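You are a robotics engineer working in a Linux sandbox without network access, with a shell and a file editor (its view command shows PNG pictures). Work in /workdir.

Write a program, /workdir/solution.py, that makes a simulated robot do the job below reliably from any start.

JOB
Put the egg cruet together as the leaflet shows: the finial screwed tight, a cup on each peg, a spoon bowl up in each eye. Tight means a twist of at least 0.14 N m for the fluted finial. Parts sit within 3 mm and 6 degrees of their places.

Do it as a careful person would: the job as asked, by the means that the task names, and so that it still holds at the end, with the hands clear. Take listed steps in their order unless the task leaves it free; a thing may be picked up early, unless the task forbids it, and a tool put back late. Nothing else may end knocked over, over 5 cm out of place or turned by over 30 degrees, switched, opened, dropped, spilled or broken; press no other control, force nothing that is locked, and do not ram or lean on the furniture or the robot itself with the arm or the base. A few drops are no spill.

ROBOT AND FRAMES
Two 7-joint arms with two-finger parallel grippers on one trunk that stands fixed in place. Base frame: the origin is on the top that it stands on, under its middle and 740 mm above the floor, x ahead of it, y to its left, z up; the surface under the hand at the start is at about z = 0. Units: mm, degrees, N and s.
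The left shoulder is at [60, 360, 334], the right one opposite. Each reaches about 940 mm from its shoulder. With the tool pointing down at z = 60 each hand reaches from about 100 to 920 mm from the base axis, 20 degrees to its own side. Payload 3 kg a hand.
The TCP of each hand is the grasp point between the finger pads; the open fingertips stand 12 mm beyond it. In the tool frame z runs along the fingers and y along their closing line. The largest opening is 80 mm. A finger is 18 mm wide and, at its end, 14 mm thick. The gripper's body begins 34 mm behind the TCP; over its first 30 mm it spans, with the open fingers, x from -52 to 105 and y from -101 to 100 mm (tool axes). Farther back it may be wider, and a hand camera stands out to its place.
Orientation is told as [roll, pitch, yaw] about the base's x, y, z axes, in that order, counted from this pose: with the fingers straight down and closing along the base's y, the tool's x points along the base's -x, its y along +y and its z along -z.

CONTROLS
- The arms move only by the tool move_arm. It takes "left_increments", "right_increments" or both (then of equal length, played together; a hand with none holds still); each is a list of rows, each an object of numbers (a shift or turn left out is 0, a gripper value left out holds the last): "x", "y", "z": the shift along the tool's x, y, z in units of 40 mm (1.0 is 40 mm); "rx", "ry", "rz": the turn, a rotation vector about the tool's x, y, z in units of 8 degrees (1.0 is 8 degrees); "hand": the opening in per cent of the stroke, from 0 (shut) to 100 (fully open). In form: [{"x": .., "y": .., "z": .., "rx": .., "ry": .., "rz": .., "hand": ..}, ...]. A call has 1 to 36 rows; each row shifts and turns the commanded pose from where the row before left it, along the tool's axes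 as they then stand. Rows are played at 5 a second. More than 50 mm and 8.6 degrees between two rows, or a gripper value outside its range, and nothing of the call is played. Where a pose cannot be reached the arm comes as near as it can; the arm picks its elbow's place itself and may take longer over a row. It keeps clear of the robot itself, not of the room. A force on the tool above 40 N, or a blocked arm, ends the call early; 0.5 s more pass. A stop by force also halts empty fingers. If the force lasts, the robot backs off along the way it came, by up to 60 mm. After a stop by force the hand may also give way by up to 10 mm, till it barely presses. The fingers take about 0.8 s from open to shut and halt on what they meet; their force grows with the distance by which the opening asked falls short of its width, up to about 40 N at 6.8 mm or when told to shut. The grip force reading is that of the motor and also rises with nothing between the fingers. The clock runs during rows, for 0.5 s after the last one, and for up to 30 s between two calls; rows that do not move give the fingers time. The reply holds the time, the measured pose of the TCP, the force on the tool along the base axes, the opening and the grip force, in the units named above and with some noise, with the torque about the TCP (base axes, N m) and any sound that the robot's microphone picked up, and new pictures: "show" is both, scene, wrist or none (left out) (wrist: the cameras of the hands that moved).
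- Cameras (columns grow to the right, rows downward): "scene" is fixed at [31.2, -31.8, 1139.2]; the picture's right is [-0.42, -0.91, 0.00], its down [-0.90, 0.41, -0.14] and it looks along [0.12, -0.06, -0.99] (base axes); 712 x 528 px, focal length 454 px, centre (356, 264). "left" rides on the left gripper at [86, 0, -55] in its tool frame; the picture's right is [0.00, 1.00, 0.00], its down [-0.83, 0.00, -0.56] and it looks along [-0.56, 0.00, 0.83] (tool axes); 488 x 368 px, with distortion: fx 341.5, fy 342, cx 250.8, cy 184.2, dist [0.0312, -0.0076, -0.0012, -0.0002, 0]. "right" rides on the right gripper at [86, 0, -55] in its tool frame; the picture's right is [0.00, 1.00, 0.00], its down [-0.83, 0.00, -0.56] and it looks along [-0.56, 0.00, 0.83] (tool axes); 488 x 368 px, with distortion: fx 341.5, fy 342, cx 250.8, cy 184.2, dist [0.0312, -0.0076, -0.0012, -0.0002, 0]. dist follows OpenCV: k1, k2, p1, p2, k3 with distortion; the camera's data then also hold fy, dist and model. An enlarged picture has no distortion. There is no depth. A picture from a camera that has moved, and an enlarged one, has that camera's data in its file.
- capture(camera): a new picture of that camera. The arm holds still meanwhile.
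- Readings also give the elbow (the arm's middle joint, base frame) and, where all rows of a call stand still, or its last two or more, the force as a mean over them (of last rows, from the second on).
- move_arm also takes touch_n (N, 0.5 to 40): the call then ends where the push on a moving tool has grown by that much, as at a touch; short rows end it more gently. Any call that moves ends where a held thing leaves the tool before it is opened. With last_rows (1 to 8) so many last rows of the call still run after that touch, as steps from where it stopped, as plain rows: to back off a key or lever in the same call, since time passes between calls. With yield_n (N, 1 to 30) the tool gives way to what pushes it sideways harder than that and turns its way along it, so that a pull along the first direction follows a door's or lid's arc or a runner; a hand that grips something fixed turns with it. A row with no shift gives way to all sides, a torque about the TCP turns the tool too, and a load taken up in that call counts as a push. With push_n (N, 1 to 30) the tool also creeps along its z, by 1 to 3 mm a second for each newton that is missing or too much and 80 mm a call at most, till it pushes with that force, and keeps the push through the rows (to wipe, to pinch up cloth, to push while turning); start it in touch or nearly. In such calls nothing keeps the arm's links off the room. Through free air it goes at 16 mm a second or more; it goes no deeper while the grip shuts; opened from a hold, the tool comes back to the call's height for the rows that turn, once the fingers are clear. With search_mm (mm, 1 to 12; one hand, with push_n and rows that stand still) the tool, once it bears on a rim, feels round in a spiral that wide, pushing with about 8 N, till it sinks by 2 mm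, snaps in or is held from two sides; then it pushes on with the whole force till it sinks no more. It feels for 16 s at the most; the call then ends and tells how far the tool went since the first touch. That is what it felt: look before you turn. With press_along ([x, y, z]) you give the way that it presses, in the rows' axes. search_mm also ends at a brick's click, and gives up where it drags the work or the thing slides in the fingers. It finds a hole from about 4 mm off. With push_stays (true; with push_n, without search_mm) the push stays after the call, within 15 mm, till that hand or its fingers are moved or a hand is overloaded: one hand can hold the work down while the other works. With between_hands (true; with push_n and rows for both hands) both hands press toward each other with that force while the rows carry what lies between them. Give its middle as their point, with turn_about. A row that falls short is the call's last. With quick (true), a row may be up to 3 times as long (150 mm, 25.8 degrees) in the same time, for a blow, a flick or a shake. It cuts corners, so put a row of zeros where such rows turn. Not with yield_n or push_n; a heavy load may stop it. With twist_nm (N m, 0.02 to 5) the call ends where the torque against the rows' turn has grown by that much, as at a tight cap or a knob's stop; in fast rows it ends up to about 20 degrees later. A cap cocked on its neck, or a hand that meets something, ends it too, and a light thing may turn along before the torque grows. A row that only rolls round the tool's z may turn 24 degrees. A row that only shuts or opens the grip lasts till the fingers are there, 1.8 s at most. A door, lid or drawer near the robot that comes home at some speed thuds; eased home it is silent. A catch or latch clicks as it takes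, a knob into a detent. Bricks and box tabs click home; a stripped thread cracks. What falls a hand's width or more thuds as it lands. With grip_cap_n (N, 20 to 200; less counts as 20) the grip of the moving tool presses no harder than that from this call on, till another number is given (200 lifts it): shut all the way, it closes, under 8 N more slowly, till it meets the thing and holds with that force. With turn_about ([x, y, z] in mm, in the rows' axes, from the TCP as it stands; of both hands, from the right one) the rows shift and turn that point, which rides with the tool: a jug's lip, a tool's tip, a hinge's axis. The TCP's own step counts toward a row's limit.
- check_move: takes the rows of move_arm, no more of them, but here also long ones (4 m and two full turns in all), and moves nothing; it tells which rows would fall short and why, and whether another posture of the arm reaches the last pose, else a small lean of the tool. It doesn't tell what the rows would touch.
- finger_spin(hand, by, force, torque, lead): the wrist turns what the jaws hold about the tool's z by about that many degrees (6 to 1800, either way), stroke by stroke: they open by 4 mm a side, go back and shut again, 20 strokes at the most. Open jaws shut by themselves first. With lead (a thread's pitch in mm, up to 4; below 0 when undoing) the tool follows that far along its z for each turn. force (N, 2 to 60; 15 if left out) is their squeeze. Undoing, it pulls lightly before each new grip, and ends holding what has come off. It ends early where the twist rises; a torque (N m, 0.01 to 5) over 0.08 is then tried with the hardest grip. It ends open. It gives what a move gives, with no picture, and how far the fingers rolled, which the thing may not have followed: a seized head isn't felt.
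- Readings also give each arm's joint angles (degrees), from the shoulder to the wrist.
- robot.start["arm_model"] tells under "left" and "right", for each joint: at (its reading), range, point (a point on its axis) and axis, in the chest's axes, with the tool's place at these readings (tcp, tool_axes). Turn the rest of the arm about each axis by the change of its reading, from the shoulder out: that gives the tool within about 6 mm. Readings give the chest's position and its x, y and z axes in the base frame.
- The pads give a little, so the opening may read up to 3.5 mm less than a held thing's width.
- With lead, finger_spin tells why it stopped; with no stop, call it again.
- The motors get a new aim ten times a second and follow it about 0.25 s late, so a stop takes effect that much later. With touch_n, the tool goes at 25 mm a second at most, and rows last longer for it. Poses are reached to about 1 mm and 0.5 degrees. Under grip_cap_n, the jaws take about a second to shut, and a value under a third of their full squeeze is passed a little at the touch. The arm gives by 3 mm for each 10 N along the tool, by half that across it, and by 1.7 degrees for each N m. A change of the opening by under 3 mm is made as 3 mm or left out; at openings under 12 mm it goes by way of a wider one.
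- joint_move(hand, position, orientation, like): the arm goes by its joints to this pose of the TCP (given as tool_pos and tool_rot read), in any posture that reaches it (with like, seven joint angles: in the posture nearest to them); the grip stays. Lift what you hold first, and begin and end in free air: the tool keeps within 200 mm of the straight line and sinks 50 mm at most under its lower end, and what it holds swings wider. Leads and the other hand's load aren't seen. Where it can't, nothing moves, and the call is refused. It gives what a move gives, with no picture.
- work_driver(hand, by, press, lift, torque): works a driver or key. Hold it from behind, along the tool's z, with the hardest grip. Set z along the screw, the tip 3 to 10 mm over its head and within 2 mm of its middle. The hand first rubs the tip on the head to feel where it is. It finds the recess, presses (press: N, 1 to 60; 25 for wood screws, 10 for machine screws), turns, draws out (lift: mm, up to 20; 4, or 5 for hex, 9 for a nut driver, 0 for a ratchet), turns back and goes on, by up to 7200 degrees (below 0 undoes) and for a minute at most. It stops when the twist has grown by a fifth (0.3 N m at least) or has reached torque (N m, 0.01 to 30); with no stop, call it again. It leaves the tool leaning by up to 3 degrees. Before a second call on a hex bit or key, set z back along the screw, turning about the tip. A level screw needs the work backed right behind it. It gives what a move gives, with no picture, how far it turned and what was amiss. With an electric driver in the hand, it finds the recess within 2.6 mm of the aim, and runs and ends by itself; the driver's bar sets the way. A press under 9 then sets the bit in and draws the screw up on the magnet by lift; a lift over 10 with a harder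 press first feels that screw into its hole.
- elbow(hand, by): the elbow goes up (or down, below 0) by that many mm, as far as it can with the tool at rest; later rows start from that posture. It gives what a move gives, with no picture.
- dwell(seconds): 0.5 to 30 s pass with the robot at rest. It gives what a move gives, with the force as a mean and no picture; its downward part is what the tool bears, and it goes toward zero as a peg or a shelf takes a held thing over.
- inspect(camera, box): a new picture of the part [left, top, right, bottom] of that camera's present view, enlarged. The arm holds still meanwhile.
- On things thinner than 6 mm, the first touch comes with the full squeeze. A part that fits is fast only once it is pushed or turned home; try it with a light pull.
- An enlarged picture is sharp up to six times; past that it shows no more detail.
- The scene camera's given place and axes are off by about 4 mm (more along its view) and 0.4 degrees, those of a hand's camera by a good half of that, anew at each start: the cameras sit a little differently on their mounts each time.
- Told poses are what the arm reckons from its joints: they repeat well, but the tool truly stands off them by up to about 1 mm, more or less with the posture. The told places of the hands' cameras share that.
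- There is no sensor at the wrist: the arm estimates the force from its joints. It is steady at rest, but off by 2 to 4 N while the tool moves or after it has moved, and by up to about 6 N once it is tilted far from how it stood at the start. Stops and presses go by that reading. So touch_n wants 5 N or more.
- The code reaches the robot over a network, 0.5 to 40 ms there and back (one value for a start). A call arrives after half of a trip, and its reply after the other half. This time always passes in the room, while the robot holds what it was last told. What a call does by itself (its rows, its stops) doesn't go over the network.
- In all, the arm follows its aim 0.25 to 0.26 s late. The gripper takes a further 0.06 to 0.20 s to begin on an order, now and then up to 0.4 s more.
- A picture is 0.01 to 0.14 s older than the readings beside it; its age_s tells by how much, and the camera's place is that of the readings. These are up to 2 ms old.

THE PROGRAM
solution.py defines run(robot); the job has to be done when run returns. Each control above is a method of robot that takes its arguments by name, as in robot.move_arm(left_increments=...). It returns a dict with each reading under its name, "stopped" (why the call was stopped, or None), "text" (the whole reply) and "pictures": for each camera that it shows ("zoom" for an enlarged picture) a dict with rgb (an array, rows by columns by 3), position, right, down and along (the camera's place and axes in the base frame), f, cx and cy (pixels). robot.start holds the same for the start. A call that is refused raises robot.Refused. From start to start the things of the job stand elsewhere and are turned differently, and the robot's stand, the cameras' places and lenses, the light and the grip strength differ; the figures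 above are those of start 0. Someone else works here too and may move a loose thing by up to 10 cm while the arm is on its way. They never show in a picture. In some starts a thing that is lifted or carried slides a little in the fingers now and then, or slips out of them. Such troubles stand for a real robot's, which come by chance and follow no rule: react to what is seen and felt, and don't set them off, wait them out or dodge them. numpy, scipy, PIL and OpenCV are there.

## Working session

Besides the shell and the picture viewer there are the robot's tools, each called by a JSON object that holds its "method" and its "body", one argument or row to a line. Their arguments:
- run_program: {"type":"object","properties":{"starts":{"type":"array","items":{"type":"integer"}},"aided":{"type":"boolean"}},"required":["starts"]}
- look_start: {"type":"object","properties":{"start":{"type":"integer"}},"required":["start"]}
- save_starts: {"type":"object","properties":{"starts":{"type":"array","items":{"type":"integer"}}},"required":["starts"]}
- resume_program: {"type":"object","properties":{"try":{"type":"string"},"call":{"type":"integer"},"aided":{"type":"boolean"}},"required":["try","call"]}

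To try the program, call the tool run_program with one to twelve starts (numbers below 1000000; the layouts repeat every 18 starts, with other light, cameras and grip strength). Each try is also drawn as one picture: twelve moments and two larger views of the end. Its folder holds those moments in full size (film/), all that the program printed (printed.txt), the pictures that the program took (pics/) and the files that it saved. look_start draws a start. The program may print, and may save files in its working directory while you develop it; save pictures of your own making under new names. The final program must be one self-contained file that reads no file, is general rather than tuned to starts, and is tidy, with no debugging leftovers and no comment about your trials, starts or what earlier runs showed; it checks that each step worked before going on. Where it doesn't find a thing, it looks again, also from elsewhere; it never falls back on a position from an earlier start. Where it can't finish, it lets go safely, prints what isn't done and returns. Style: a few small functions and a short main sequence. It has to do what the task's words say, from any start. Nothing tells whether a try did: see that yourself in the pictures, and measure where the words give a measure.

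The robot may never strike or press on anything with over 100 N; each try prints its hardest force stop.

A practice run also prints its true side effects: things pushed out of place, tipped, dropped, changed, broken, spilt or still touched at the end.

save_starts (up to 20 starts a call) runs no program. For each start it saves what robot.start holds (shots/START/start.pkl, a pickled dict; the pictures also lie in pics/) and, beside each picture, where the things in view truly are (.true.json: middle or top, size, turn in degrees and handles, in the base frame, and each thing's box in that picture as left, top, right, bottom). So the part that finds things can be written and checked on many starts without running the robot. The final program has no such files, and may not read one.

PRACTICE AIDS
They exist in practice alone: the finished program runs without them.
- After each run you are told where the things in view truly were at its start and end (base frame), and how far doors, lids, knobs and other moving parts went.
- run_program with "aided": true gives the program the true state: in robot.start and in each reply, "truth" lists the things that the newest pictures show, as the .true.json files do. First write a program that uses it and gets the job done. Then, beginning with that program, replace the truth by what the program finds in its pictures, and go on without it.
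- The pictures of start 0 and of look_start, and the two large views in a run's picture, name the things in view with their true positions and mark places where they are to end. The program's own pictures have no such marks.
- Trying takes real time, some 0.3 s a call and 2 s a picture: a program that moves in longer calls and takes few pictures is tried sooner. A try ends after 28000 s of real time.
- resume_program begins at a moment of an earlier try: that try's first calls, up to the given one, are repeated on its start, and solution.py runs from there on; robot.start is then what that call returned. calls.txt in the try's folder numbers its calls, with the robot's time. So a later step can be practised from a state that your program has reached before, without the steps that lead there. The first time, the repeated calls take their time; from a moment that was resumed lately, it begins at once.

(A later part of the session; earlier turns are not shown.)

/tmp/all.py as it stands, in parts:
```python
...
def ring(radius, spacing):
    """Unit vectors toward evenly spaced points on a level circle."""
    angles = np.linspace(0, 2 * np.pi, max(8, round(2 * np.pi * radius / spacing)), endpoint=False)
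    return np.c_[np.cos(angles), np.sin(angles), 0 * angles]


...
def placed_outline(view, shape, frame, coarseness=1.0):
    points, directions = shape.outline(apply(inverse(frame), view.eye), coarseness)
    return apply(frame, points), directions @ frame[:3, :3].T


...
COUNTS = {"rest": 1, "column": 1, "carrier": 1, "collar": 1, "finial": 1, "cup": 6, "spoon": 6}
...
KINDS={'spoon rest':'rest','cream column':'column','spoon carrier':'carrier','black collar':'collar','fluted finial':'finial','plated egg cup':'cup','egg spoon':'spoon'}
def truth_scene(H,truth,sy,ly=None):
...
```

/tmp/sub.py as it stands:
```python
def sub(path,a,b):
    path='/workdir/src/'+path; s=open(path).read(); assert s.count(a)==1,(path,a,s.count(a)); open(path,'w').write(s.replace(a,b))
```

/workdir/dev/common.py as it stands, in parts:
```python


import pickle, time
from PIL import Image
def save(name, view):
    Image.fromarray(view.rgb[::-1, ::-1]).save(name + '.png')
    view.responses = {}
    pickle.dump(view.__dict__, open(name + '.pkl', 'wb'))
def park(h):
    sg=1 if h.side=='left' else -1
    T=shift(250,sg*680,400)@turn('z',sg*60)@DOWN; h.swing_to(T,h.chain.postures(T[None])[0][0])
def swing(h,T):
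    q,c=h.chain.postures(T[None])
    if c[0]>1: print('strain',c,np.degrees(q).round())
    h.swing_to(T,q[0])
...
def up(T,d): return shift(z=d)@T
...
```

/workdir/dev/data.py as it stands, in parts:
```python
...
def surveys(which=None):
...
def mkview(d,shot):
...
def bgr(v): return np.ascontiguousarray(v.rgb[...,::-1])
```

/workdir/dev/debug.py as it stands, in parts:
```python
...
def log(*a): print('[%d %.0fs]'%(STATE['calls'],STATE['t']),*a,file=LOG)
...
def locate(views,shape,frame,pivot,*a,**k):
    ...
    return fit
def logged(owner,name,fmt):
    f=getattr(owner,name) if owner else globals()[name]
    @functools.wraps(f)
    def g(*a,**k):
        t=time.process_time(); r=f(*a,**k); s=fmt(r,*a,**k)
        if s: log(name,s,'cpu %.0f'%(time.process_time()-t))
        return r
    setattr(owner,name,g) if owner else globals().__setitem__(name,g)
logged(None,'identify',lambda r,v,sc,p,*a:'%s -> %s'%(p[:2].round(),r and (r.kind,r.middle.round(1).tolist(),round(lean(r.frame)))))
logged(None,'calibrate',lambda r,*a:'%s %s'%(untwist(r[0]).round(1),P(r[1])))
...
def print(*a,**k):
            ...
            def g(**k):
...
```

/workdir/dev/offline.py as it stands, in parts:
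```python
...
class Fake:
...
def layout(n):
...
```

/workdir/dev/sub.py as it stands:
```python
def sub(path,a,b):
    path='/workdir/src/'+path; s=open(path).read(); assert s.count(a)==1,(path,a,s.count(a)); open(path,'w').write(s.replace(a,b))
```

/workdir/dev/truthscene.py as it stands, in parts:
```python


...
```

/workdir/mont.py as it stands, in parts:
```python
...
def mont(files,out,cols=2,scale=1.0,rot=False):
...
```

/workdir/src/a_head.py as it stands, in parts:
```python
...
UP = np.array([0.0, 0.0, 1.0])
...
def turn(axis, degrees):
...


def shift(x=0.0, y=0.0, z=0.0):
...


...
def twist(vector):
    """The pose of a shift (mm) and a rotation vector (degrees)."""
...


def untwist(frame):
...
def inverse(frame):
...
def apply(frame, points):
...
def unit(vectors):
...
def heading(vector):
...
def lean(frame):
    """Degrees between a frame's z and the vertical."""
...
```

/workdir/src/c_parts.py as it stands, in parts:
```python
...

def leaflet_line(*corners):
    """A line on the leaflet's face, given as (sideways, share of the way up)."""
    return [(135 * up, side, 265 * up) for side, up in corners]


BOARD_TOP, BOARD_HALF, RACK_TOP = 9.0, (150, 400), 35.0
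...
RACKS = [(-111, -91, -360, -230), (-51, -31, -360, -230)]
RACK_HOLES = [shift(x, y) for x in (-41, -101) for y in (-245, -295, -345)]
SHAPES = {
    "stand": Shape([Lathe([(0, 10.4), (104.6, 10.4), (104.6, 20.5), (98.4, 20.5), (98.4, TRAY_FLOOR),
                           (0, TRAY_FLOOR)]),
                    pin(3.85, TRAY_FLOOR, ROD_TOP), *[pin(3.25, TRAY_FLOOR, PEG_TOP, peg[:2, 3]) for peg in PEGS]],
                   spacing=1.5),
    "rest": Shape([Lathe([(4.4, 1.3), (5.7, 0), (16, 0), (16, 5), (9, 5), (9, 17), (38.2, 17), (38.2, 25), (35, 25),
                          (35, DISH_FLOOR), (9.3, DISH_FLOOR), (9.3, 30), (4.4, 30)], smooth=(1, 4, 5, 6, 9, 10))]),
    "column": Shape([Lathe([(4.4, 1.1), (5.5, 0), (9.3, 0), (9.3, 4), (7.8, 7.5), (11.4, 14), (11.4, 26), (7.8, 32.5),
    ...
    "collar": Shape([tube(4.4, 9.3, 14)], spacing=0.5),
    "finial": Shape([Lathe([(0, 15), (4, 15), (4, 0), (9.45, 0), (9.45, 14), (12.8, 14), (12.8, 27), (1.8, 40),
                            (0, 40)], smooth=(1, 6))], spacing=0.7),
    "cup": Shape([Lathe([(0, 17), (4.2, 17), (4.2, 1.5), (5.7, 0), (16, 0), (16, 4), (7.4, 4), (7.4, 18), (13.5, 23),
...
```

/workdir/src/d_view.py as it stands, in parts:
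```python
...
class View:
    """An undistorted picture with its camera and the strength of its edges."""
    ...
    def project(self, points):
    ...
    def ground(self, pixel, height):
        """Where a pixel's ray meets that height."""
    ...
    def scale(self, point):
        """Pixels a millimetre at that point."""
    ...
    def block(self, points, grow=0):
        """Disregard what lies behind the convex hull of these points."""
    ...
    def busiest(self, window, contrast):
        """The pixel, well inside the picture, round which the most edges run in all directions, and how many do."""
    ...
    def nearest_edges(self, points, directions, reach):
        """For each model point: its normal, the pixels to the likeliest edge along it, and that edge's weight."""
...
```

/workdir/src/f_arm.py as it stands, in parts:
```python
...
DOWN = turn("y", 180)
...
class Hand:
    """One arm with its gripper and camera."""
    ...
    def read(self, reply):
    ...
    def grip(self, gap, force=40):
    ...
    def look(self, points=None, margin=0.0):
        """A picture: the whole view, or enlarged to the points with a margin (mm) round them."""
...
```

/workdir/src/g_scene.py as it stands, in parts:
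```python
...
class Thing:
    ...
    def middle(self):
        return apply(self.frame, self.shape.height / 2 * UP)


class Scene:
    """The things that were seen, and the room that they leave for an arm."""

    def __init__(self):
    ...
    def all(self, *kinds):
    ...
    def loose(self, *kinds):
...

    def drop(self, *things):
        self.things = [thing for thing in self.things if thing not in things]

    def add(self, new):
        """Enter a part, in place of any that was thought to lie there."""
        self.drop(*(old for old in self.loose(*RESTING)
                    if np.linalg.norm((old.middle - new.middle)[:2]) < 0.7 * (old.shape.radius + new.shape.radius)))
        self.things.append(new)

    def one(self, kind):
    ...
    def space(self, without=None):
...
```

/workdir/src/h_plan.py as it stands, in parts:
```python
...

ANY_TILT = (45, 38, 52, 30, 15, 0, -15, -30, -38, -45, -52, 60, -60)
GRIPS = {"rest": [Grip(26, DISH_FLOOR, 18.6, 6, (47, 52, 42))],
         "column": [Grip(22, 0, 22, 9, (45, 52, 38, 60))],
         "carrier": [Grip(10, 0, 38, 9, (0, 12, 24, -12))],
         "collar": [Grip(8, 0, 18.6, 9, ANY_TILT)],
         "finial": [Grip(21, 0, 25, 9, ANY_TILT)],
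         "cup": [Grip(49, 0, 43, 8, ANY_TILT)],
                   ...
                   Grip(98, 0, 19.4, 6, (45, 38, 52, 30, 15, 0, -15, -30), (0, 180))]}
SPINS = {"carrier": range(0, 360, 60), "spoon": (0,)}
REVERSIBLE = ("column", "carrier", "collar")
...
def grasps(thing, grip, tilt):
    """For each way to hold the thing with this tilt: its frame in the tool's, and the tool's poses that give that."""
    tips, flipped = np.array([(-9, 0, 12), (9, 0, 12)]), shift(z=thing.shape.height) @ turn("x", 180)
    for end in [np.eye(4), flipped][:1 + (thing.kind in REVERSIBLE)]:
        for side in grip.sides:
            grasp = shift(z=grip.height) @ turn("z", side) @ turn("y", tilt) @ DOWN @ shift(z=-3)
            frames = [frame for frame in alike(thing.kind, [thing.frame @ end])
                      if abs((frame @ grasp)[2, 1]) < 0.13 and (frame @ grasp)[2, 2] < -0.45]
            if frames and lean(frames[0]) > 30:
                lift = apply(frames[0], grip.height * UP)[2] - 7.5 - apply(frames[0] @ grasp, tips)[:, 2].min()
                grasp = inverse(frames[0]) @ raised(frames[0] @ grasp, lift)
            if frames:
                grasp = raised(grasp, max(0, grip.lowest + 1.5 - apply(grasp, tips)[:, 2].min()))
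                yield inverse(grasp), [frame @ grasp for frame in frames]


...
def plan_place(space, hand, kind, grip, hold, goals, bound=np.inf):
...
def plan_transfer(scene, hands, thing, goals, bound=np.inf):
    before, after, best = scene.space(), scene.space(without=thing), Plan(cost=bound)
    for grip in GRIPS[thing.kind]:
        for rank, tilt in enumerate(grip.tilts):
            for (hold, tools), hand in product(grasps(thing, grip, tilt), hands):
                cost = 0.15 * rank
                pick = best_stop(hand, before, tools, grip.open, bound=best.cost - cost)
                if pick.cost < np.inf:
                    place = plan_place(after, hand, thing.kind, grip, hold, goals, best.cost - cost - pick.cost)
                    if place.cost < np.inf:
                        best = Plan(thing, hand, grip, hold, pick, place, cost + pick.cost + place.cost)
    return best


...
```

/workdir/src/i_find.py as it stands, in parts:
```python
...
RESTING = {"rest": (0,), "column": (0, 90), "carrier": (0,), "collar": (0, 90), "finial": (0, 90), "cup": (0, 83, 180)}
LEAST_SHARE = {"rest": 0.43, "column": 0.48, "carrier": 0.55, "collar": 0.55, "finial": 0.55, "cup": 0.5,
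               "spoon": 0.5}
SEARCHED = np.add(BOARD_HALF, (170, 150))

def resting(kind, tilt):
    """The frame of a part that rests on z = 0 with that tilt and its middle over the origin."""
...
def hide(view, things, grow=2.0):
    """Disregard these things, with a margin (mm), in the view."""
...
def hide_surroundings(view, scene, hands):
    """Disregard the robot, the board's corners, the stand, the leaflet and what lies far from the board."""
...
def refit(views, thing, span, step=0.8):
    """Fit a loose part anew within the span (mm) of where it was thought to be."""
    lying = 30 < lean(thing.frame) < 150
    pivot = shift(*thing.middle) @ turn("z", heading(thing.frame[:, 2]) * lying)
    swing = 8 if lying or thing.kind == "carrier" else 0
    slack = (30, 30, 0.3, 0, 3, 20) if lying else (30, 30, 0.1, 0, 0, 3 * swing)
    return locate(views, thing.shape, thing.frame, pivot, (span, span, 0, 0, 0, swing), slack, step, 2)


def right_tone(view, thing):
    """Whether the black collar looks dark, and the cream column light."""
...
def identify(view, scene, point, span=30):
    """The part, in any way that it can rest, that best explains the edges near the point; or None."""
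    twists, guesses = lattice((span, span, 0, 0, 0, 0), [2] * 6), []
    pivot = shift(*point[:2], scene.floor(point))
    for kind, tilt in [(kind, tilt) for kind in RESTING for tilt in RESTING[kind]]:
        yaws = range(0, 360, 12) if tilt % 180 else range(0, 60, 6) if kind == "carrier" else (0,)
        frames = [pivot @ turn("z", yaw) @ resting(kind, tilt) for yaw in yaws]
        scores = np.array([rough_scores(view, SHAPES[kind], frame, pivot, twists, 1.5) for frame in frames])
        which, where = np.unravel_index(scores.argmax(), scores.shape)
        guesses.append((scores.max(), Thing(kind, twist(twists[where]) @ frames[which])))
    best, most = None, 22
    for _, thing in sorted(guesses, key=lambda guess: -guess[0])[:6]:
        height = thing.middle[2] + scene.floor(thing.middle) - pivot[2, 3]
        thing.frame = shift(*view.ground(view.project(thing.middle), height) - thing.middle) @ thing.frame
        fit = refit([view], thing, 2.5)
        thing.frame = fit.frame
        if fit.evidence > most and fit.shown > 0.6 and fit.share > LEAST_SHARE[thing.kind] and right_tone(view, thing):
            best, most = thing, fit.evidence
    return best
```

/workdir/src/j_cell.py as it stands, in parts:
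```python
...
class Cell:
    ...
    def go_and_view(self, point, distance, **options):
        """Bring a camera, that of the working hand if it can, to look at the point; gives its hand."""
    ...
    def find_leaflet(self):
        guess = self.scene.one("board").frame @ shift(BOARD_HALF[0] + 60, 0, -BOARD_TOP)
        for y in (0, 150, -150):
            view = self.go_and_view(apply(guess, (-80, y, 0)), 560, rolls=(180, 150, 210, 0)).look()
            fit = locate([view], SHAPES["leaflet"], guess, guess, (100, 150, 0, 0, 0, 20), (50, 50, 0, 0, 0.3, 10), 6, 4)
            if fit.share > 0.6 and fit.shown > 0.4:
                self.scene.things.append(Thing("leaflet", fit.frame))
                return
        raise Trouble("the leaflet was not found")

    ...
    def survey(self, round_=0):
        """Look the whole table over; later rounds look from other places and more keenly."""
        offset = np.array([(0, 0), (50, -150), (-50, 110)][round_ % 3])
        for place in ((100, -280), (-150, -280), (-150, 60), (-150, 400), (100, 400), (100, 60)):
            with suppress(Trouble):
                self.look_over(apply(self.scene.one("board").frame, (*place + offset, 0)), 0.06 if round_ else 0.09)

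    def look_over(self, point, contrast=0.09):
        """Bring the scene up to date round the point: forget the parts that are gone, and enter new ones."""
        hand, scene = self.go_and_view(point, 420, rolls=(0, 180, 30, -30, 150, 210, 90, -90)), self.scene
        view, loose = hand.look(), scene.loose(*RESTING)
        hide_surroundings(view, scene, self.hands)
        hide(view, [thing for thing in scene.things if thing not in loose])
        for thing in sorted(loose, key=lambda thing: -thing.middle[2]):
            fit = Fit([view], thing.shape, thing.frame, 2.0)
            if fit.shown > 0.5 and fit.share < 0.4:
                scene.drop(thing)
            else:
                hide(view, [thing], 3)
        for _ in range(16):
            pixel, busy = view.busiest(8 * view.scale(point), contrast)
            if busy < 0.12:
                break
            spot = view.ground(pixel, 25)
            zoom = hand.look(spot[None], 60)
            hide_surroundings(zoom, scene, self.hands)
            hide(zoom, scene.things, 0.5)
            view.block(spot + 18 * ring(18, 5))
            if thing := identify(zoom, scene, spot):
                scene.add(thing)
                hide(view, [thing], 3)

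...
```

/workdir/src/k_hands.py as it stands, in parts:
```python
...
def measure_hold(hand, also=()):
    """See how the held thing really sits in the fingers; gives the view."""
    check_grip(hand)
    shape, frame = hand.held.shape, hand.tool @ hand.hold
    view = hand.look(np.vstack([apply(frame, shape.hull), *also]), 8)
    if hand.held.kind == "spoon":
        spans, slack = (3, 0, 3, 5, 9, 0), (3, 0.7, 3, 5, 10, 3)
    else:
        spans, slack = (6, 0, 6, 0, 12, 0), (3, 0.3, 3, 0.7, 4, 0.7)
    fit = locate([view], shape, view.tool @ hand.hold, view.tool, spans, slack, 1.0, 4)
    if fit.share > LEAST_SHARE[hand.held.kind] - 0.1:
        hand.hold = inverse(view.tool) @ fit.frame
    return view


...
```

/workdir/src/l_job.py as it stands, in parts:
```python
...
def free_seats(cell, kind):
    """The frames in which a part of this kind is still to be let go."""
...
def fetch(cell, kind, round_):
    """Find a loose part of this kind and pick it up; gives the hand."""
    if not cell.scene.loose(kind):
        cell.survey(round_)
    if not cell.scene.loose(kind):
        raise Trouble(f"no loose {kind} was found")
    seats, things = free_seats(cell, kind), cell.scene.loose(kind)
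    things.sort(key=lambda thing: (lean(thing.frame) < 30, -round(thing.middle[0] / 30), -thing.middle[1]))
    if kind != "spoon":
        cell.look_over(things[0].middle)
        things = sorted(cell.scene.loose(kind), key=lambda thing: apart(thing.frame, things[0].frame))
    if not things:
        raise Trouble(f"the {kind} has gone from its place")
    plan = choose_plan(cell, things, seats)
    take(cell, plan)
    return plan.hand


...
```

```bash
cd /workdir && cut -c1-200 runs/023_start29/log.txt | head -90; wc -l runs/023_start29/log.txt; tail -1 runs/023_start29/log.txt
```

```text
[5 10s]   find_stand stand d [  1.3 -19.2  12.   -0.    0.   -0. ] share 0.57 shown 1.00 ev 474 (351.3 -19.2 21.0) ln 0.0
[5 10s]   find_stand board d [  0.1   0.2 -10.5  -0.   -0.    0. ] share 0.64 shown 0.57 ev 428 (351.4 -19.0 10.4) ln 0.0
[15 32s] calibrate [ 0.7  2.   5.7 -0.1 -0.  -0. ] (354.5 -19.8 9.0) ln 0.0 cpu 2
[30 69s] calibrate [ 0.4 -0.8  3.6  0.1 -0.1 -0. ] (355.0 -19.1 9.0) ln 0.0 cpu 2
[33 78s]   find_leaflet leaflet d [-60.2 110.3   0.   -0.    0.   -0.2] share 0.70 shown 0.51 ev 215 (504.5 90.9 0.0) ln 0.0
[38 90s] identify [ 446. -191.] -> ('carrier', [450.7, -179.7, 17.0], 0) cpu 2
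[39 90s] identify [ 361. -185.] -> None cpu 1
[40 90s] identify [ 642. -154.] -> None cpu 2
[41 90s] identify [ 534. -243.] -> None cpu 2
[42 90s] identify [ 552. -157.] -> None cpu 2
[43 90s] identify [ 344. -204.] -> None cpu 2
[44 90s] identify [ 429. -220.] -> None cpu 2
[45 90s] identify [ 457. -220.] -> ('cup', [475.1, -200.6, 28.3], 83) cpu 2
[45 90s] drop [('carrier', [451.0, -180.0, 17.0])] cpu 0
[46 90s] identify [ 414. -196.] -> None cpu 2
[51 117s] identify [ 354. -187.] -> None cpu 2
[52 117s] identify [ 229. -396.] -> None cpu 2
[53 117s] identify [ 291. -395.] -> None cpu 2
[54 117s] identify [ 334. -205.] -> None cpu 2
[58 130s] identify [211. 138.] -> ('cup', [219.5, 158.5, 36.0], 0) cpu 1
[59 130s] identify [313. 173.] -> None cpu 2
[60 130s] identify [107.  96.] -> ('cup', [136.9, 104.8, 27.0], 0) cpu 1
[61 130s] identify [196. 110.] -> None cpu 1
[62 130s] identify [334. 286.] -> None cpu 1
[63 130s] identify [102.  67.] -> None cpu 1
[68 147s] identify [263. 375.] -> ('collar', [267.3, 375.7, 16.0], 0) cpu 1
[69 147s] identify [365. 300.] -> ('cup', [355.0, 296.3, 36.0], 0) cpu 2
[70 147s] identify [300. 181.] -> None cpu 2
[71 147s] identify [197. 182.] -> ('collar', [210.0, 171.2, 18.3], 86) cpu 2
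[71 147s] drop [('cup', [220.0, 159.0, 36.0])] cpu 0
[72 147s] identify [313. 287.] -> None cpu 1
[73 147s] identify [390. 226.] -> None cpu 2
[77 162s] identify [317. 175.] -> ('column', [327.4, 191.3, 29.0], 0) cpu 2
[78 162s] identify [456. 340.] -> ('cup', [458.7, 337.4, 36.0], 0) cpu 2
[79 162s] identify [450. 138.] -> None cpu 2
[80 162s] identify [431. 248.] -> ('cup', [439.5, 237.5, 36.0], 0) cpu 2
[83 174s] drop [('cup', [475.0, -201.0, 28.0])] cpu 0
[84 174s] identify [ 444. -183.] -> ('carrier', [449.4, -177.0, 17.0], 0) cpu 2
[85 174s] identify [ 349. -188.] -> None cpu 2
[86 174s] identify [312. 166.] -> None cpu 1
[87 174s] identify [450. 143.] -> None cpu 2
[88 174s] identify [ 356. -162.] -> None cpu 2
[89 174s] identify [329. 262.] -> None cpu 2
[90 174s] identify [413. 200.] -> None cpu 2
[96 198s] identify [ 361. -186.] -> None cpu 2
[97 198s] identify [ 642. -156.] -> None cpu 2
[98 198s] identify [ 534. -244.] -> None cpu 2
[99 198s] identify [ 551. -157.] -> None cpu 2
[100 198s] identify [ 343. -204.] -> None cpu 2
[101 198s] identify [ 414. -197.] -> None cpu 2
[102 198s] identify [ 456. -222.] -> None cpu 2
[103 198s] identify [ 429. -221.] -> None cpu 2
[108 225s] identify [ 353. -186.] -> None cpu 2
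[109 225s] identify [ 232. -396.] -> None cpu 2
[110 225s] identify [ 290. -397.] -> None cpu 2
[111 225s] identify [ 333. -206.] -> None cpu 2
[114 238s] drop [('collar', [210.0, 171.0, 18.0])] cpu 0
[115 238s] identify [213. 138.] -> ('cup', [219.5, 158.5, 36.0], 0) cpu 2
[116 238s] identify [301. 165.] -> None cpu 2
[117 238s] identify [195. 111.] -> None cpu 2
[118 238s] identify [102.  69.] -> None cpu 2
[123 254s] identify [300. 180.] -> None cpu 2
[124 254s] identify [197. 182.] -> None cpu 2
[125 254s] identify [313. 284.] -> None cpu 1
[126 254s] identify [389. 227.] -> None cpu 2
[130 266s] identify [450. 139.] -> None cpu 2
[134 272s] identify [ 349. -187.] -> None cpu 2
[135 272s] identify [313. 167.] -> None cpu 2
[136 272s] identify [450. 143.] -> None cpu 2
[137 272s] identify [411. 201.] -> None cpu 2
[138 272s] identify [325. 269.] -> None cpu 2
[139 272s] identify [ 555. -161.] -> None cpu 2
[139 272s] !! rest: no loose rest was found
[147 299s] identify [ 314. -399.] -> None cpu 2
[152 311s] identify [ 307. -405.] -> None cpu 2
[156 318s] identify [200. 103.] -> None cpu 2
[157 318s] identify [ 352. -186.] -> None cpu 2
[158 318s] identify [107.  60.] -> None cpu 2
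[159 318s] identify [177. 122.] -> None cpu 2
[160 318s] identify [ 404. -187.] -> None cpu 2
[165 334s] identify [302. 173.] -> None cpu 1
[166 334s] identify [195. 118.] -> None cpu 1
[167 334s] identify [408. 206.] -> None cpu 2
[168 334s] identify [418. 318.] -> None cpu 2
[169 334s] identify [439. 139.] -> None cpu 2
[170 334s] identify [320. 268.] -> None cpu 2
[171 334s] identify [171. 143.] -> None cpu 1
[175 351s] identify [449. 138.] -> ('rest', [450.3, 141.6, 24.0], 0) cpu 1
[176 351s] identify [440. 305.] -> None cpu 1
[177 351s] identify [422. 203.] -> None cpu 1
180 runs/023_start29/log.txt
[352 667s] END real 845 cpu 271
```

```bash
cd /workdir && sed -n '91,180p' runs/023_start29/log.txt | grep -v "None cpu" | cut -c1-220 | head -40; cd runs/023_start29; ls o*.png | tr '\n' ' '; ls pics | grep png | sed -n '1,30p' | tr '\n' ' '
```

```text
[203 415s] choose_plan rest [450. 142.  24.] left cost 4.0 | (448 139 45) yaw -135 tilt 51 -> (355 -21 61) yaw -59 tilt 52 cpu 1
[204 415s]   sight rest d [ 0.8 -0.1 -0.  -0.  -0.   0. ] share 0.67 shown 0.75 ev 141 (451.2 141.4 9.0) ln 0.0
[212 428s] take gap 17.4 cpu 0
[216 435s]   measure_hold rest d [-4.7 -0.   3.6  0.2 -0.4  0.3] share 0.42 shown 0.60 ev 23 (354.3 -19.9 147.0) ln 0.4
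[220 445s] lower True dz -1.7 cpu 0
[224 450s]   check_seated rest d [-1.3  1.  -0.4  0.3 -0.1  0. ] share 0.52 shown 0.76 ev 78 (354.9 -17.8 25.1) ln 0.3
[234 471s] choose_plan column [327. 191.  29.] left cost 8.3 | (326 189 33) yaw -120 tilt 38 -> (355 -21 79) yaw -59 tilt 38 cpu 1
[235 471s]   sight column d [ 0.2 -1.4 -0.  -0.   0.   0. ] share 0.80 shown 1.00 ev 72 (327.6 189.8 9.0) ln 0.0
[243 484s] take gap 21.5 cpu 0
[244 486s]   * move_arm stopped in row 5 (left hand): the held thing left the tool; the commanded pose is now the measured one  [326.2, 186.3, 189.1] F [-0.3, 2.1, 0.5] gap 0.0
[244 486s] !! column: the left hand did not get through: stopped in row 5 (left hand): the held thing left the tool; the commanded pose is now the measured one
[244 486s] drop [('column', [328.0, 190.0, 29.0])] cpu 0
[252 499s] identify [ 311. -401.] -> ('finial', [301.3, -423.3, 12.8], 82) cpu 2
[256 512s] drop [('finial', [301.0, -423.0, 13.0])] cpu 0
[271 538s] identify [325. 189.] -> ('column', [340.0, 178.5, 20.4], 90) cpu 2
[303 596s] !! column: there is no way to take the column
[312 608s] !! column: there is no way to take the column
[321 619s] !! column: there is no way to take the column
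[330 631s] !! column: there is no way to take the column
[339 642s] !! column: there is no way to take the column
[348 654s] !! column: there is no way to take the column
[350 663s] !! Not done: a column is not in its place
[352 667s] END real 845 cpu 271
o005_find_stand_board.png o005_find_stand_stand.png o033_find_leaflet_leaflet.png o204_sight_rest.png o216_measure_hold_rest.png o224_check_seated_rest.png o235_sight_column.png 000_left.png 000_right.png 000_scene.png 006_right.png 010_right.png 015_right.png 019_right.png 028_left.png 033_left.png 038_left.png 042_left.png 047_left.png 048_zoom.png 049_zoom.png 051_zoom.png 052_zoom.png 053_zoom.png 055_zoom.png 056_zoom.png 057_zoom.png 059_zoom.png 064_left.png 065_zoom.png 066_zoom.png 067_zoom.png 069_zoom.png 073_left.png 074_zoom.png 075_zoom.png 076_zoom.png 
```

```bash
cd /workdir && python3 - <<'E'
import sys,cv2; sys.path.insert(0,'.'); from mont import mont
R='runs/023_start29/'
ims=[R+f for f in('o033_find_leaflet_leaflet.png','o204_sight_rest.png','o216_measure_hold_rest.png','o224_check_seated_rest.png','o235_sight_column.png')]+[cv2.imread(R+'pics/049_zoom.png')]
mont(ims,'v/m.png',3)
E
```

```text
(no output)
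```

View /workdir/v/m.png

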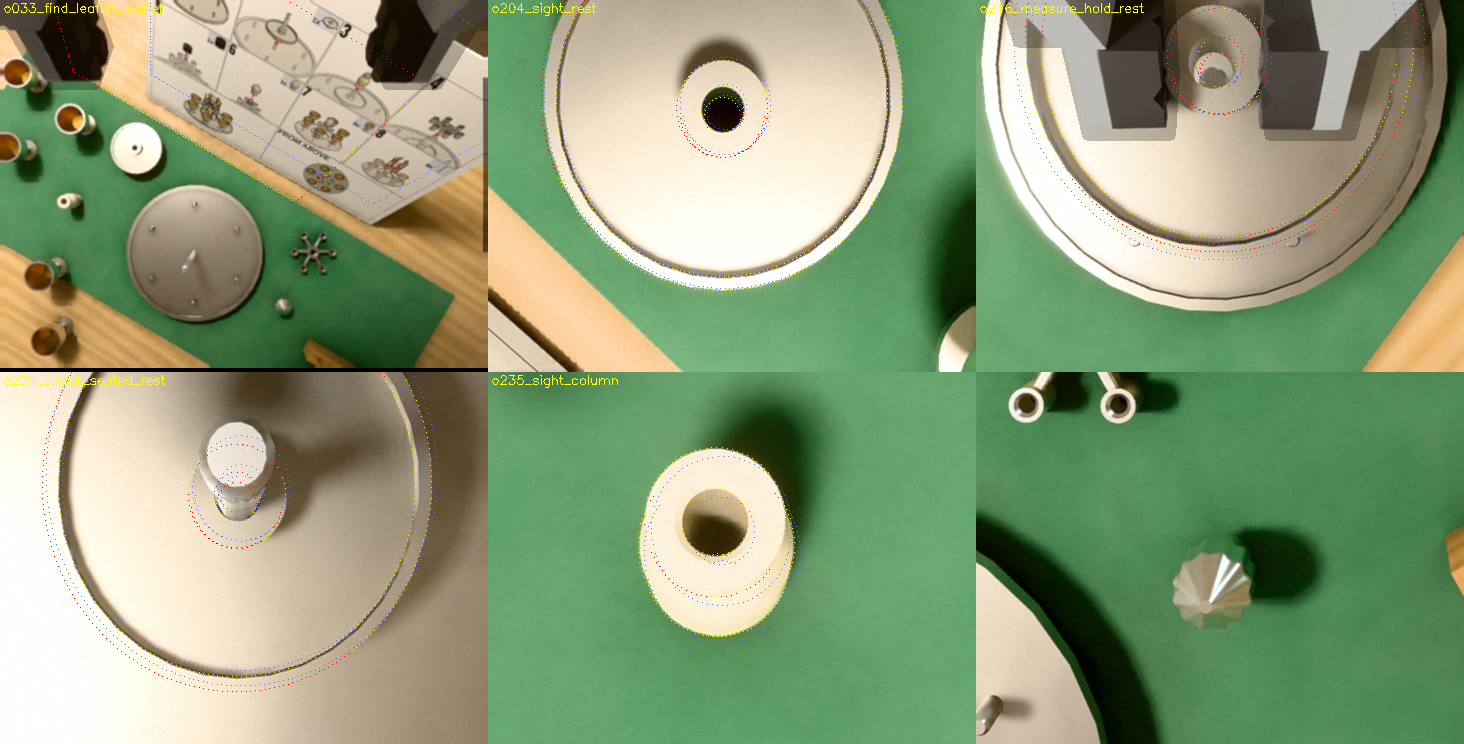

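```bash
cd /workdir && cat >> dev/data.py <<'E'
def pic(path):
    d=json.load(open(path+'.json')); d['rgb']=np.array(Image.open(path+'.png').convert('RGB')); return d
def saved(path):
    d,frames=pickle.load(open(path,'rb'))
    v=View(dict(rgb=d['rgb'],right=d['told'][:3,0],down=d['told'][:3,1],along=d['told'][:3,2],position=d['told'][:3,3],f=d['focal'][0],fy=d['focal'][1],cx=d['centre'][0]+.5,cy=d['centre'][1]+.5))
    v.camera,v.blocked,v.tool=d['camera'],d['blocked'].copy(),d.get('tool'); return v,frames
def crop(v,c,r,items=(),size=360):
    p=v.project(np.array(c,float)); r=v.scale(np.array(c,float))*r; z=size/(2*r)
    im=cv2.warpAffine(bgr(v),np.array([[z,0,-(p[0]-r)*z],[0,z,-(p[1]-r)*z]]),(size,size),flags=cv2.INTER_CUBIC)
    for shape,F in items:
        pts,dd=placed_outline(v,shape,F); w=v.nearest_edges(pts,dd,max(1,.3*v.scale(pts.mean(0))))[2]
        for (x,y),ww in zip((v.project(pts)-(p-r))*z,w): cv2.circle(im,(int(x+.5),int(y+.5)),1,(0,255,255) if ww>.4 else (0,0,255),-1)
    return im
E
python3 - <<'E'
exec(open('/workdir/dev/sub.py').read())
sub('c_parts.py','smooth=(1, 4, 5, 6, 9, 10))','smooth=(1, 4, 5, 6, 10))')
sub('c_parts.py','''def leaflet_line(''','''def flutes():
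    """The edges of the finial's twelve ribs."""
    out = ring(1, np.pi / 12)
    star = out * np.resize([13.0, 11.6], (24, 1))
    ribs = [(rib + 14 * UP, rib + 27 * UP, 1.8 * unit(rib) + 40 * UP) for rib in star[::2]]
    return ribs + [np.vstack([star, star[:1]]) + height * UP for height in (14, 27)]


def leaflet_line(''')
sub('c_parts.py','''(9.45, 14), (12.8, 14), (12.8, 27), (1.8, 40),
                            (0, 40)], smooth=(1, 6))], spacing=0.7),''','''(9.45, 14), (12.2, 14), (12.2, 27), (1.8, 40),
                            (0, 40)], smooth=(1, 5, 6))], flutes(), spacing=0.7),''')
E
cat > /tmp/t9.py <<'E'
exec(open('/workdir/dev/data.py').read())
ims=[]; sh=SHAPES['finial']
v=View(pic('/workdir/runs/023_start29/pics/049_zoom'),twist([0.4,-0.8,3.6,0.1,-0.1,0])); F=shift(355,-180,9)
f=locate([v],sh,F,F,(5,5,0,0,0,15),(9,9,.1,0,0,30)); print(f.share,f.evidence,f.frame[:3,3]); ims+=[crop(v,(355,-180,29),19),crop(v,(355,-180,29),19,[(sh,f.frame)])]
for n,d in surveys((18,25)):
  for s in d['shots']:
    if s[0][0]=='zoom' and 'finial' in s[0][1][0]:
        v=mkview(d,s); c=np.array(s[0][1][1]); best=None
        for roll in (0,15):
          fs=[]
          for yaw in range(0,360,20):
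            t=Thing('finial',shift(*c[:2],9)@turn('z',yaw)@resting('finial',90)@turn('z',roll)); fs.append(refit([v],t,3))
          f=max(fs,key=lambda f:f.evidence); print(n,roll,f.share,f.evidence,lean(f.frame))
          if best is None or f.evidence>best.evidence: best=f
        ims+=[crop(v,c,25),crop(v,c,25,[(sh,best.frame)])]
for f in sorted(glob.glob('/workdir/runs/01[01]_start11/*finial*.png'))[:2]: ims.append(cv2.resize(cv2.imread(f),(360,272))); print(f)
mont(ims,'/workdir/v/m.png',4)
E
rm v/m.png; python3 /tmp/t9.py
```

```text
0.47332013592885236 51.449160709517216 [ 356.32029051 -179.25731257    9.00395743]
18 0 0.49313483790800666 63.924018609715795 87.44921056224497
18 15 0.6477687344843776 130.27382133691518 88.35502718483593
25 0 0.4849231020750767 58.74551864348842 90.04140324645945
25 15 0.5990559673516419 111.92575172782789 89.91310732082636
/workdir/runs/011_start11/finial_above.png
/workdir/runs/011_start11/finial_after.png
```

View /workdir/v/m.png

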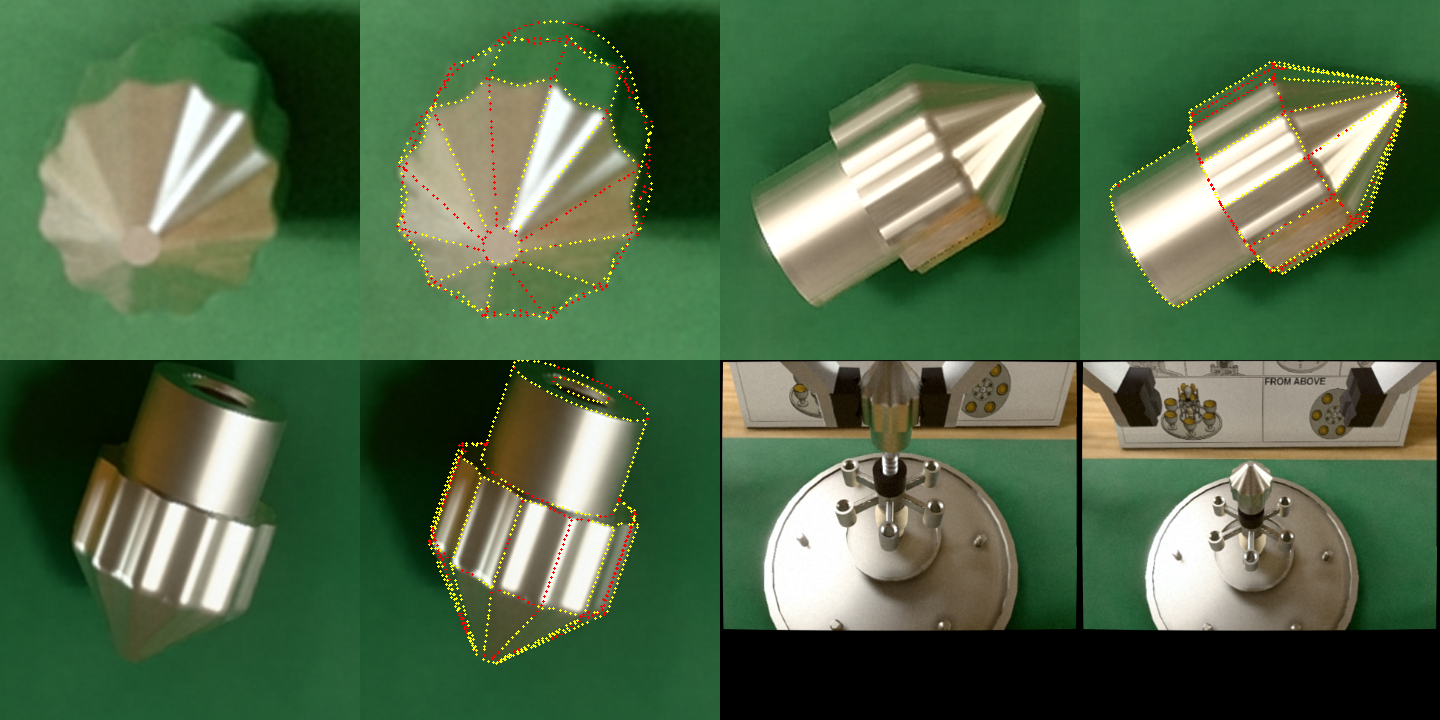

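```bash
cd /workdir && python3 - <<'E'
exec(open('/workdir/dev/sub.py').read())
sub('c_parts.py','''    out = ring(1, np.pi / 12)
    star = out * np.resize([13.0, 11.6], (24, 1))
    ribs = [(rib + 14 * UP, rib + 27 * UP, 1.8 * unit(rib) + 40 * UP) for rib in star[::2]]''','''    star = ring(1, np.pi / 12) * np.resize([11.8, 12.9], (24, 1))
    ribs = [(rib + 14 * UP, rib + 27 * UP, 1.8 * unit(rib) + 40 * UP) for rib in star[1::2]]''')
sub('h_plan.py','SPINS = {"carrier": range(0, 360, 60), ','SPINS = {"carrier": range(0, 360, 60), "finial": range(0, 360, 30), ')
sub('i_find.py','''LEAST_SHARE = {"rest": 0.43, "column": 0.48, "carrier": 0.55, "collar": 0.55, "finial": 0.55, "cup": 0.5,
               "spoon": 0.5}
''','''LEAST_SHARE = {"rest": 0.43, "column": 0.48, "carrier": 0.55, "collar": 0.6, "finial": 0.42, "cup": 0.55, "spoon": 0.5}
LEAST_EVIDENCE = {"rest": 60, "column": 28, "carrier": 150, "collar": 35, "finial": 30, "cup": 80}
''')
sub('i_find.py','''    swing = 8 if lying or thing.kind == "carrier" else 0''','''    swing = 8 if lying or thing.kind in SPINS else 0''')
sub('i_find.py','''range(0, 60, 6) if kind == "carrier" else (0,)''','''range(0, SPINS[kind][1], 6) if kind in SPINS else (0,)''')
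sub('i_find.py','''    best, most = None, 22
''','''    best, most = None, 0
''')
sub('i_find.py','''        if fit.evidence > most and fit.shown > 0.6 and fit.share > LEAST_SHARE[thing.kind] and right_tone(view, thing):
''','''        if (fit.evidence > max(most, LEAST_EVIDENCE[thing.kind]) and fit.share > LEAST_SHARE[thing.kind]
                and fit.shown > 0.6 and right_tone(view, thing) and not scene.overlaps(thing)):
''')
sub('g_scene.py','''    def add(self, new):
        """Enter a part, in place of any that was thought to lie there."""
        self.drop(*(old for old in self.loose(*RESTING)
                    if np.linalg.norm((old.middle - new.middle)[:2]) < 0.7 * (old.shape.radius + new.shape.radius)))
        self.things.append(new)
''','''    def overlaps(self, new):
        """Whether a part would stand where a loose one is known to be."""
        return any(np.linalg.norm((old.middle - new.middle)[:2]) < 0.7 * (old.shape.radius + new.shape.radius)
                   for old in self.loose(*RESTING))
''')
sub('j_cell.py','scene.add(thing)','scene.things.append(thing)')
sub('j_cell.py','''        guess = self.scene.one("board").frame @ shift(BOARD_HALF[0] + 60, 0, -BOARD_TOP)
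        for y in (0, 150, -150):
            view = self.go_and_view(apply(guess, (-80, y, 0)), 560, rolls=(180, 150, 210, 0)).look()
            fit = locate([view], SHAPES["leaflet"], guess, guess, (100, 150, 0, 0, 0, 20), (50, 50, 0, 0, 0.3, 10), 6, 4)
            if fit.share > 0.6 and fit.shown > 0.4:
''','''        """The leaflet stands behind the board, in the arms' way."""
        board, views = self.scene.one("board"), []
        guess = board.frame @ shift(BOARD_HALF[0] + 70, 0, -BOARD_TOP)
        for y in (-130, 130, 0, 260, -260):
            views.append(self.go_and_view(apply(guess, (-90, y, 0)), 520, rolls=(180, 0, 150, 210)).look())
            views[-1].block(apply(board.frame, board.shape.hull), 3)
            fit = locate(views, SHAPES["leaflet"], guess, guess, (70, 150, 0, 0, 0, 20), (50, 50, 0, 0, 0.3, 10), 6, 6)
            if fit.share > 0.65 and len(views) > 1:
''')
E
cat > /tmp/t10.py <<'E'
exec(open('/workdir/dev/data.py').read())
import itertools
def variant(v,mode):
    if mode=='all': return v
    logs=np.log(cv2.GaussianBlur(v.rgb.astype(np.float32),(0,0),0.8)+mode[1])
    col=logs@np.float32([[mode[0]/3,1,0.35],[mode[0]/3,-1,0.35],[mode[0]/3,0,-0.7]])
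    gx,gy=(cv2.Scharr(col,-1,*a)/32 for a in((1,0),(0,1))); v.tensor=np.dstack([(gx*gx).sum(2),2*(gx*gy).sum(2),(gy*gy).sum(2)]); return v
D=[]
for n,d in surveys():
    class R: start=d['start']
    H=[Hand(R,s) for s in('left','right')]; S=d['stand']; sc=Scene(); sc.things+=[Thing('board',S),Thing('stand',S)]+[Thing('spoon',S@h) for h in RACK_HOLES]
    shots=[s for s in d['shots'] if s[0]=='survey']; sv=[mkview(d,s) for s in shots]
    L=S@shift(210,0,-9); f=locate([sv[0],sv[7]],SHAPES['leaflet'],L,L,(90,150,0,0,0,15),(50,50,0.1,0.3,0.5,10),6,4); sc.things.append(Thing('leaflet',f.frame))
    T={tuple(t['centre']):t for t in d['truth']+layout(n-18)[0] if t['name'] in KINDS and 'egg spoon'!=t['name']}
    D.append((n,d,H,sc,shots,list(T.values())))
for mode,con in [('all',.09),((0,20),.05),((0,20),.07),((0.4,20),.06),((0.4,20),.08),((0.3,8),.08)]:
    false=[]; true={}
    for n,d,H,sc,shots,T in D:
        for k,s in enumerate(shots):
            v=variant(mkview(d,s),mode); hide_surroundings(v,sc,H); hide(v,sc.all('spoon'),3); b0=v.blocked.copy(); win=8*v.scale(v.ground(v.size/2,15)); masks=[]
            for t in T:
                c=np.array(t['centre']); kind=KINDS[t['name']]; sh=SHAPES[kind]; r=np.hypot(sh.radius,sh.height/2)
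                pts=c+sh.hull-[0,0,sh.height/2] if t['tilt']<10 else c+r*ring(r,5)
                v.blocked=np.zeros_like(b0); v.block(pts,3); m=v.blocked.copy(); masks.append(m)
                if m.any() and not (m&b0).any() and not m[:25].any() and not m[-25:].any() and not m[:,:25].any() and not m[:,-25:].any():
                    v.blocked=(1-cv2.dilate(m,np.ones((9,9))))|b0; true.setdefault((n,kind,tuple(c)),[]).append(round(float(v.busiest(win,con)[1]),2))
            v.blocked=b0|np.max(masks,0)
            for _ in range(20):
                px,val=v.busiest(win,con)
                if val<0.08: break
                false.append(val); p=v.ground(px,25); v.block(p+18*ring(18,5))
    print(mode,con,'weakest',[(a,b) for a,b in sorted((min(v),k[1]) for k,v in true.items())[:4]],'false>.08,.12,.16,.2',[sum(f>x for f in false) for x in(.08,.12,.16,.2)])
E
python3 /tmp/t10.py
```

```text
all 0.09 weakest [(0.14, 'cup'), (0.15, 'cup'), (0.19, 'cup'), (0.19, 'cup')] false>.08,.12,.16,.2 [np.int64(78), np.int64(55), np.int64(34), np.int64(24)]
(0, 20) 0.05 weakest [(0.05, 'rest'), (0.05, 'rest'), (0.1, 'rest'), (0.15, 'rest')] false>.08,.12,.16,.2 [np.int64(58), np.int64(25), np.int64(20), np.int64(15)]
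(0, 20) 0.07 weakest [(0.03, 'rest'), (0.04, 'rest'), (0.04, 'rest'), (0.08, 'rest')] false>.08,.12,.16,.2 [np.int64(21), np.int64(12), np.int64(11), np.int64(9)]
(0.4, 20) 0.06 weakest [(0.17, 'cup'), (0.19, 'cup'), (0.21, 'rest'), (0.22, 'rest')] false>.08,.12,.16,.2 [np.int64(67), np.int64(34), np.int64(22), np.int64(18)]
(0.4, 20) 0.08 weakest [(0.1, 'cup'), (0.11, 'cup'), (0.12, 'cup'), (0.12, 'cup')] false>.08,.12,.16,.2 [np.int64(29), np.int64(15), np.int64(12), np.int64(10)]
(0.3, 8) 0.08 weakest [(0.17, 'cup'), (0.17, 'cup'), (0.18, 'rest'), (0.2, 'rest')] false>.08,.12,.16,.2 [np.int64(109), np.int64(69), np.int64(51), np.int64(34)]
```

```bash
cd /workdir && cat > /tmp/t11.py <<'E'
exec(open('/workdir/dev/offline.py').read())
def desc(T): return 'yaw %4d'%(heading(np.cross(T[:3,1],UP)))
for n in (0,11,15):
    tr,sy=layout(n); H=[Hand(Fake(n),s) for s in('left','right')]; sc=truth_scene(H,tr,sy)
    class C: scene=sc; hands=H
    for kind in('column','collar','finial','cup'):
        seats=free_seats(C,kind); g=GRIPS[kind][0]; out=[]
        for tilt in(45,60,70,80,90,-60,-75):
            hold=inverse(shift(z=g.height)@turn('y',tilt)@DOWN@shift(z=-3)); r=[plan_place(sc.space(sc.one(kind)),h,kind,g,hold,seats) for h in H]
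            out.append('%d: %s'%(tilt,'/'.join('%.1f'%s.cost for s in r)))
        print(sy,kind,' | '.join(out),desc(r[0].tool) if r[0].tool is not None else '')
print(np.degrees(H[0].chain.low),np.degrees(H[0].chain.high))
E
python3 /tmp/t11.py
```

```text
-120 column 45: 2.1/2.1 | 60: 0.2/0.1 | 70: 0.8/0.0 | 80: 1.1/0.3 | 90: inf/inf | -60: inf/inf | -75: inf/inf 
-120 collar 45: 0.0/0.0 | 60: 0.0/0.0 | 70: 0.2/0.0 | 80: 0.6/0.0 | 90: 0.6/0.0 | -60: 0.0/0.0 | -75: 2.7/2.2 yaw -135
-120 finial 45: 0.0/0.0 | 60: 0.0/0.0 | 70: 0.2/0.0 | 80: 0.4/0.0 | 90: 0.9/0.0 | -60: 0.0/0.0 | -75: 0.2/0.0 yaw  180
-120 cup 45: 0.0/0.0 | 60: 0.1/0.0 | 70: 0.3/0.0 | 80: 2.6/0.2 | 90: inf/inf | -60: 2.6/2.5 | -75: inf/inf 
-20 column 45: 2.1/2.1 | 60: 0.1/0.1 | 70: 0.0/0.0 | 80: 0.3/0.3 | 90: inf/inf | -60: inf/inf | -75: inf/inf 
-20 collar 45: 0.0/0.0 | 60: 0.0/0.0 | 70: 0.0/0.0 | 80: 0.0/0.0 | 90: 0.3/0.0 | -60: 0.0/0.0 | -75: 2.2/2.2 yaw  135
-20 finial 45: 0.0/0.0 | 60: 0.0/0.0 | 70: 0.0/0.0 | 80: 0.0/0.0 | 90: 0.1/0.0 | -60: 0.0/0.0 | -75: 0.0/0.0 yaw  150
-20 cup 45: 0.0/0.0 | 60: 0.0/0.0 | 70: 0.0/0.0 | 80: 3.5/0.3 | 90: inf/inf | -60: 2.6/2.5 | -75: inf/inf 
80 column 45: 2.1/2.1 | 60: 0.1/0.1 | 70: 0.0/0.6 | 80: 0.3/1.2 | 90: inf/inf | -60: inf/inf | -75: inf/inf 
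80 collar 45: 0.0/0.0 | 60: 0.0/0.0 | 70: 0.0/0.0 | 80: 0.0/0.5 | 90: 0.0/0.6 | -60: 0.0/0.0 | -75: 2.2/2.7 yaw  135
80 finial 45: 0.0/0.0 | 60: 0.0/0.0 | 70: 0.0/0.0 | 80: 0.0/0.4 | 90: 0.0/0.8 | -60: 0.0/0.0 | -75: 0.0/0.0 yaw  150
80 cup 45: 0.0/0.0 | 60: 0.0/0.0 | 70: 0.0/0.3 | 80: 0.0/0.4 | 90: inf/inf | -60: 2.5/2.6 | -75: inf/inf 
[-164.  -99. -164.    6. -164.  -33. -209.] [164.  99. 164. 174. 164. 179. 119.]
```

```bash
cd /workdir && python3 - <<'E'
exec(open('/workdir/dev/sub.py').read())
sub('h_plan.py','-45, -52, 60, -60)','-45, -52, 60, -60, 70, 80, -70)')
sub('h_plan.py','(45, 52, 38, 60))','(52, 45, 60, 38, 70, 80))')
sub('h_plan.py','''        for rank, tilt in enumerate(grip.tilts):
''','''        tilts = sorted(grip.tilts, key=lambda tilt: abs(abs(tilt) - 64) + 10 * (tilt < 0)) if thing.lies else grip.tilts
        for rank, tilt in enumerate(tilts):
''')
sub('h_plan.py','if frames and lean(frames[0]) > 30:','if frames and thing.lies:')
sub('g_scene.py','''        return apply(self.frame, self.shape.height / 2 * UP)
''','''        return apply(self.frame, self.shape.height / 2 * UP)

    @property
    def lies(self):
        return 30 < lean(self.frame) < 150
''')
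sub('g_scene.py','''    def drop(self''','''    def lacks_any(self):
        return any(len(self.all(kind)) < count for kind, count in COUNTS.items())

    def drop(self''')
sub('c_parts.py','''RACK_HOLES = ''','''COUNTS = {"rest": 1, "column": 1, "carrier": 1, "collar": 1, "finial": 1, "cup": 6, "spoon": 6}
RACK_HOLES = ''')
sub('i_find.py','''    lying = 30 < lean(thing.frame) < 150
    pivot = shift(*thing.middle) @ turn("z", heading(thing.frame[:, 2]) * lying)
    swing = 8 if lying or thing.kind in SPINS else 0
    slack = (30, 30, 0.3, 0, 3, 20) if lying else''','''    pivot = shift(*thing.middle) @ turn("z", heading(thing.frame[:, 2]) * thing.lies)
    swing = 8 if thing.lies or thing.kind in SPINS else 0
    slack = (30, 30, 0.3, 0, 3, 20) if thing.lies else''')
sub('j_cell.py','if busy < 0.12:','if busy < (0.12 if scene.lacks_any() else 0.35):')
sub('j_cell.py','0.06 if round_ else 0.09','0.055 if round_ else 0.08')
sub('j_cell.py','contrast=0.09','contrast=0.08')
sub('l_job.py','(lean(thing.frame) < 30, ','(not thing.lies, ')
sub('k_hands.py','''    fit = locate([view], shape, view.tool @ hand.hold, view.tool, spans, slack, 1.0, 4)
    if fit.share''','''    usual = refine([view], shape, view.tool @ hand.hold, view.tool, np.divide(slack, 5), reach=1.2)
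    slid = locate([view], shape, view.tool @ hand.hold, view.tool, spans, slack, 1.0, 4)
    fit = slid if slid.evidence > usual.evidence + 0.1 * abs(usual.evidence) + 6 else usual
    if fit.share''')
E
python3 - <<'E'
s=open('/workdir/dev/debug.py').read()
s=s.replace("def logged(","""_refine=refine
def refine(views,shape,frame,pivot,*a,**k):
    fit=_refine(views,shape,frame,pivot,*a,**k)
    if sys._getframe(1).f_code.co_name=='measure_hold': log('  usual d',untwist(inverse(pivot)@fit.frame@inverse(frame)@pivot).round(1),'share %.2f ev %.0f'%(fit.share,fit.evidence))
    return fit
def logged(""",1)
s=s.replace("'%s -> %s'%(p[:2].round(),r and (r.kind,r.middle.round(1).tolist(),round(lean(r.frame))))","r and '%s -> %s'%(p[:2].round(),(r.kind,r.middle.round(1).tolist(),round(lean(r.frame))))")
open('/workdir/dev/debug.py','w').write(s)
E
cat > /tmp/t12.py <<'E'
exec(open('/workdir/dev/data.py').read())
v,(F,_)=saved('/workdir/runs/023_start29/o216_measure_hold_rest.pkl'); sh=SHAPES['rest']; slack=(3,.3,3,.7,4,.7)
for f in (refine([v],sh,F,v.tool,np.divide(slack,5),reach=1.2),locate([v],sh,F,v.tool,(6,0,6,0,12,0),slack,1.0,4)):
    print(untwist(inverse(v.tool)@f.frame@inverse(F)@v.tool).round(1),f.share,f.evidence,f.frame[:3,3])
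E
python3 /tmp/t12.py; ./build.sh dev/debug.py
```

```text
[-0.7  0.   0.6 -0.  -0.3 -0. ] 0.42234410433099495 32.48250284461676 [354.53432834 -19.61176729 152.01816652]
[-1.1  0.3  1.6  0.1 -1.2  0.2] 0.44697137560984784 44.80077553174971 [354.68740974 -19.58190558 151.03357501]
```

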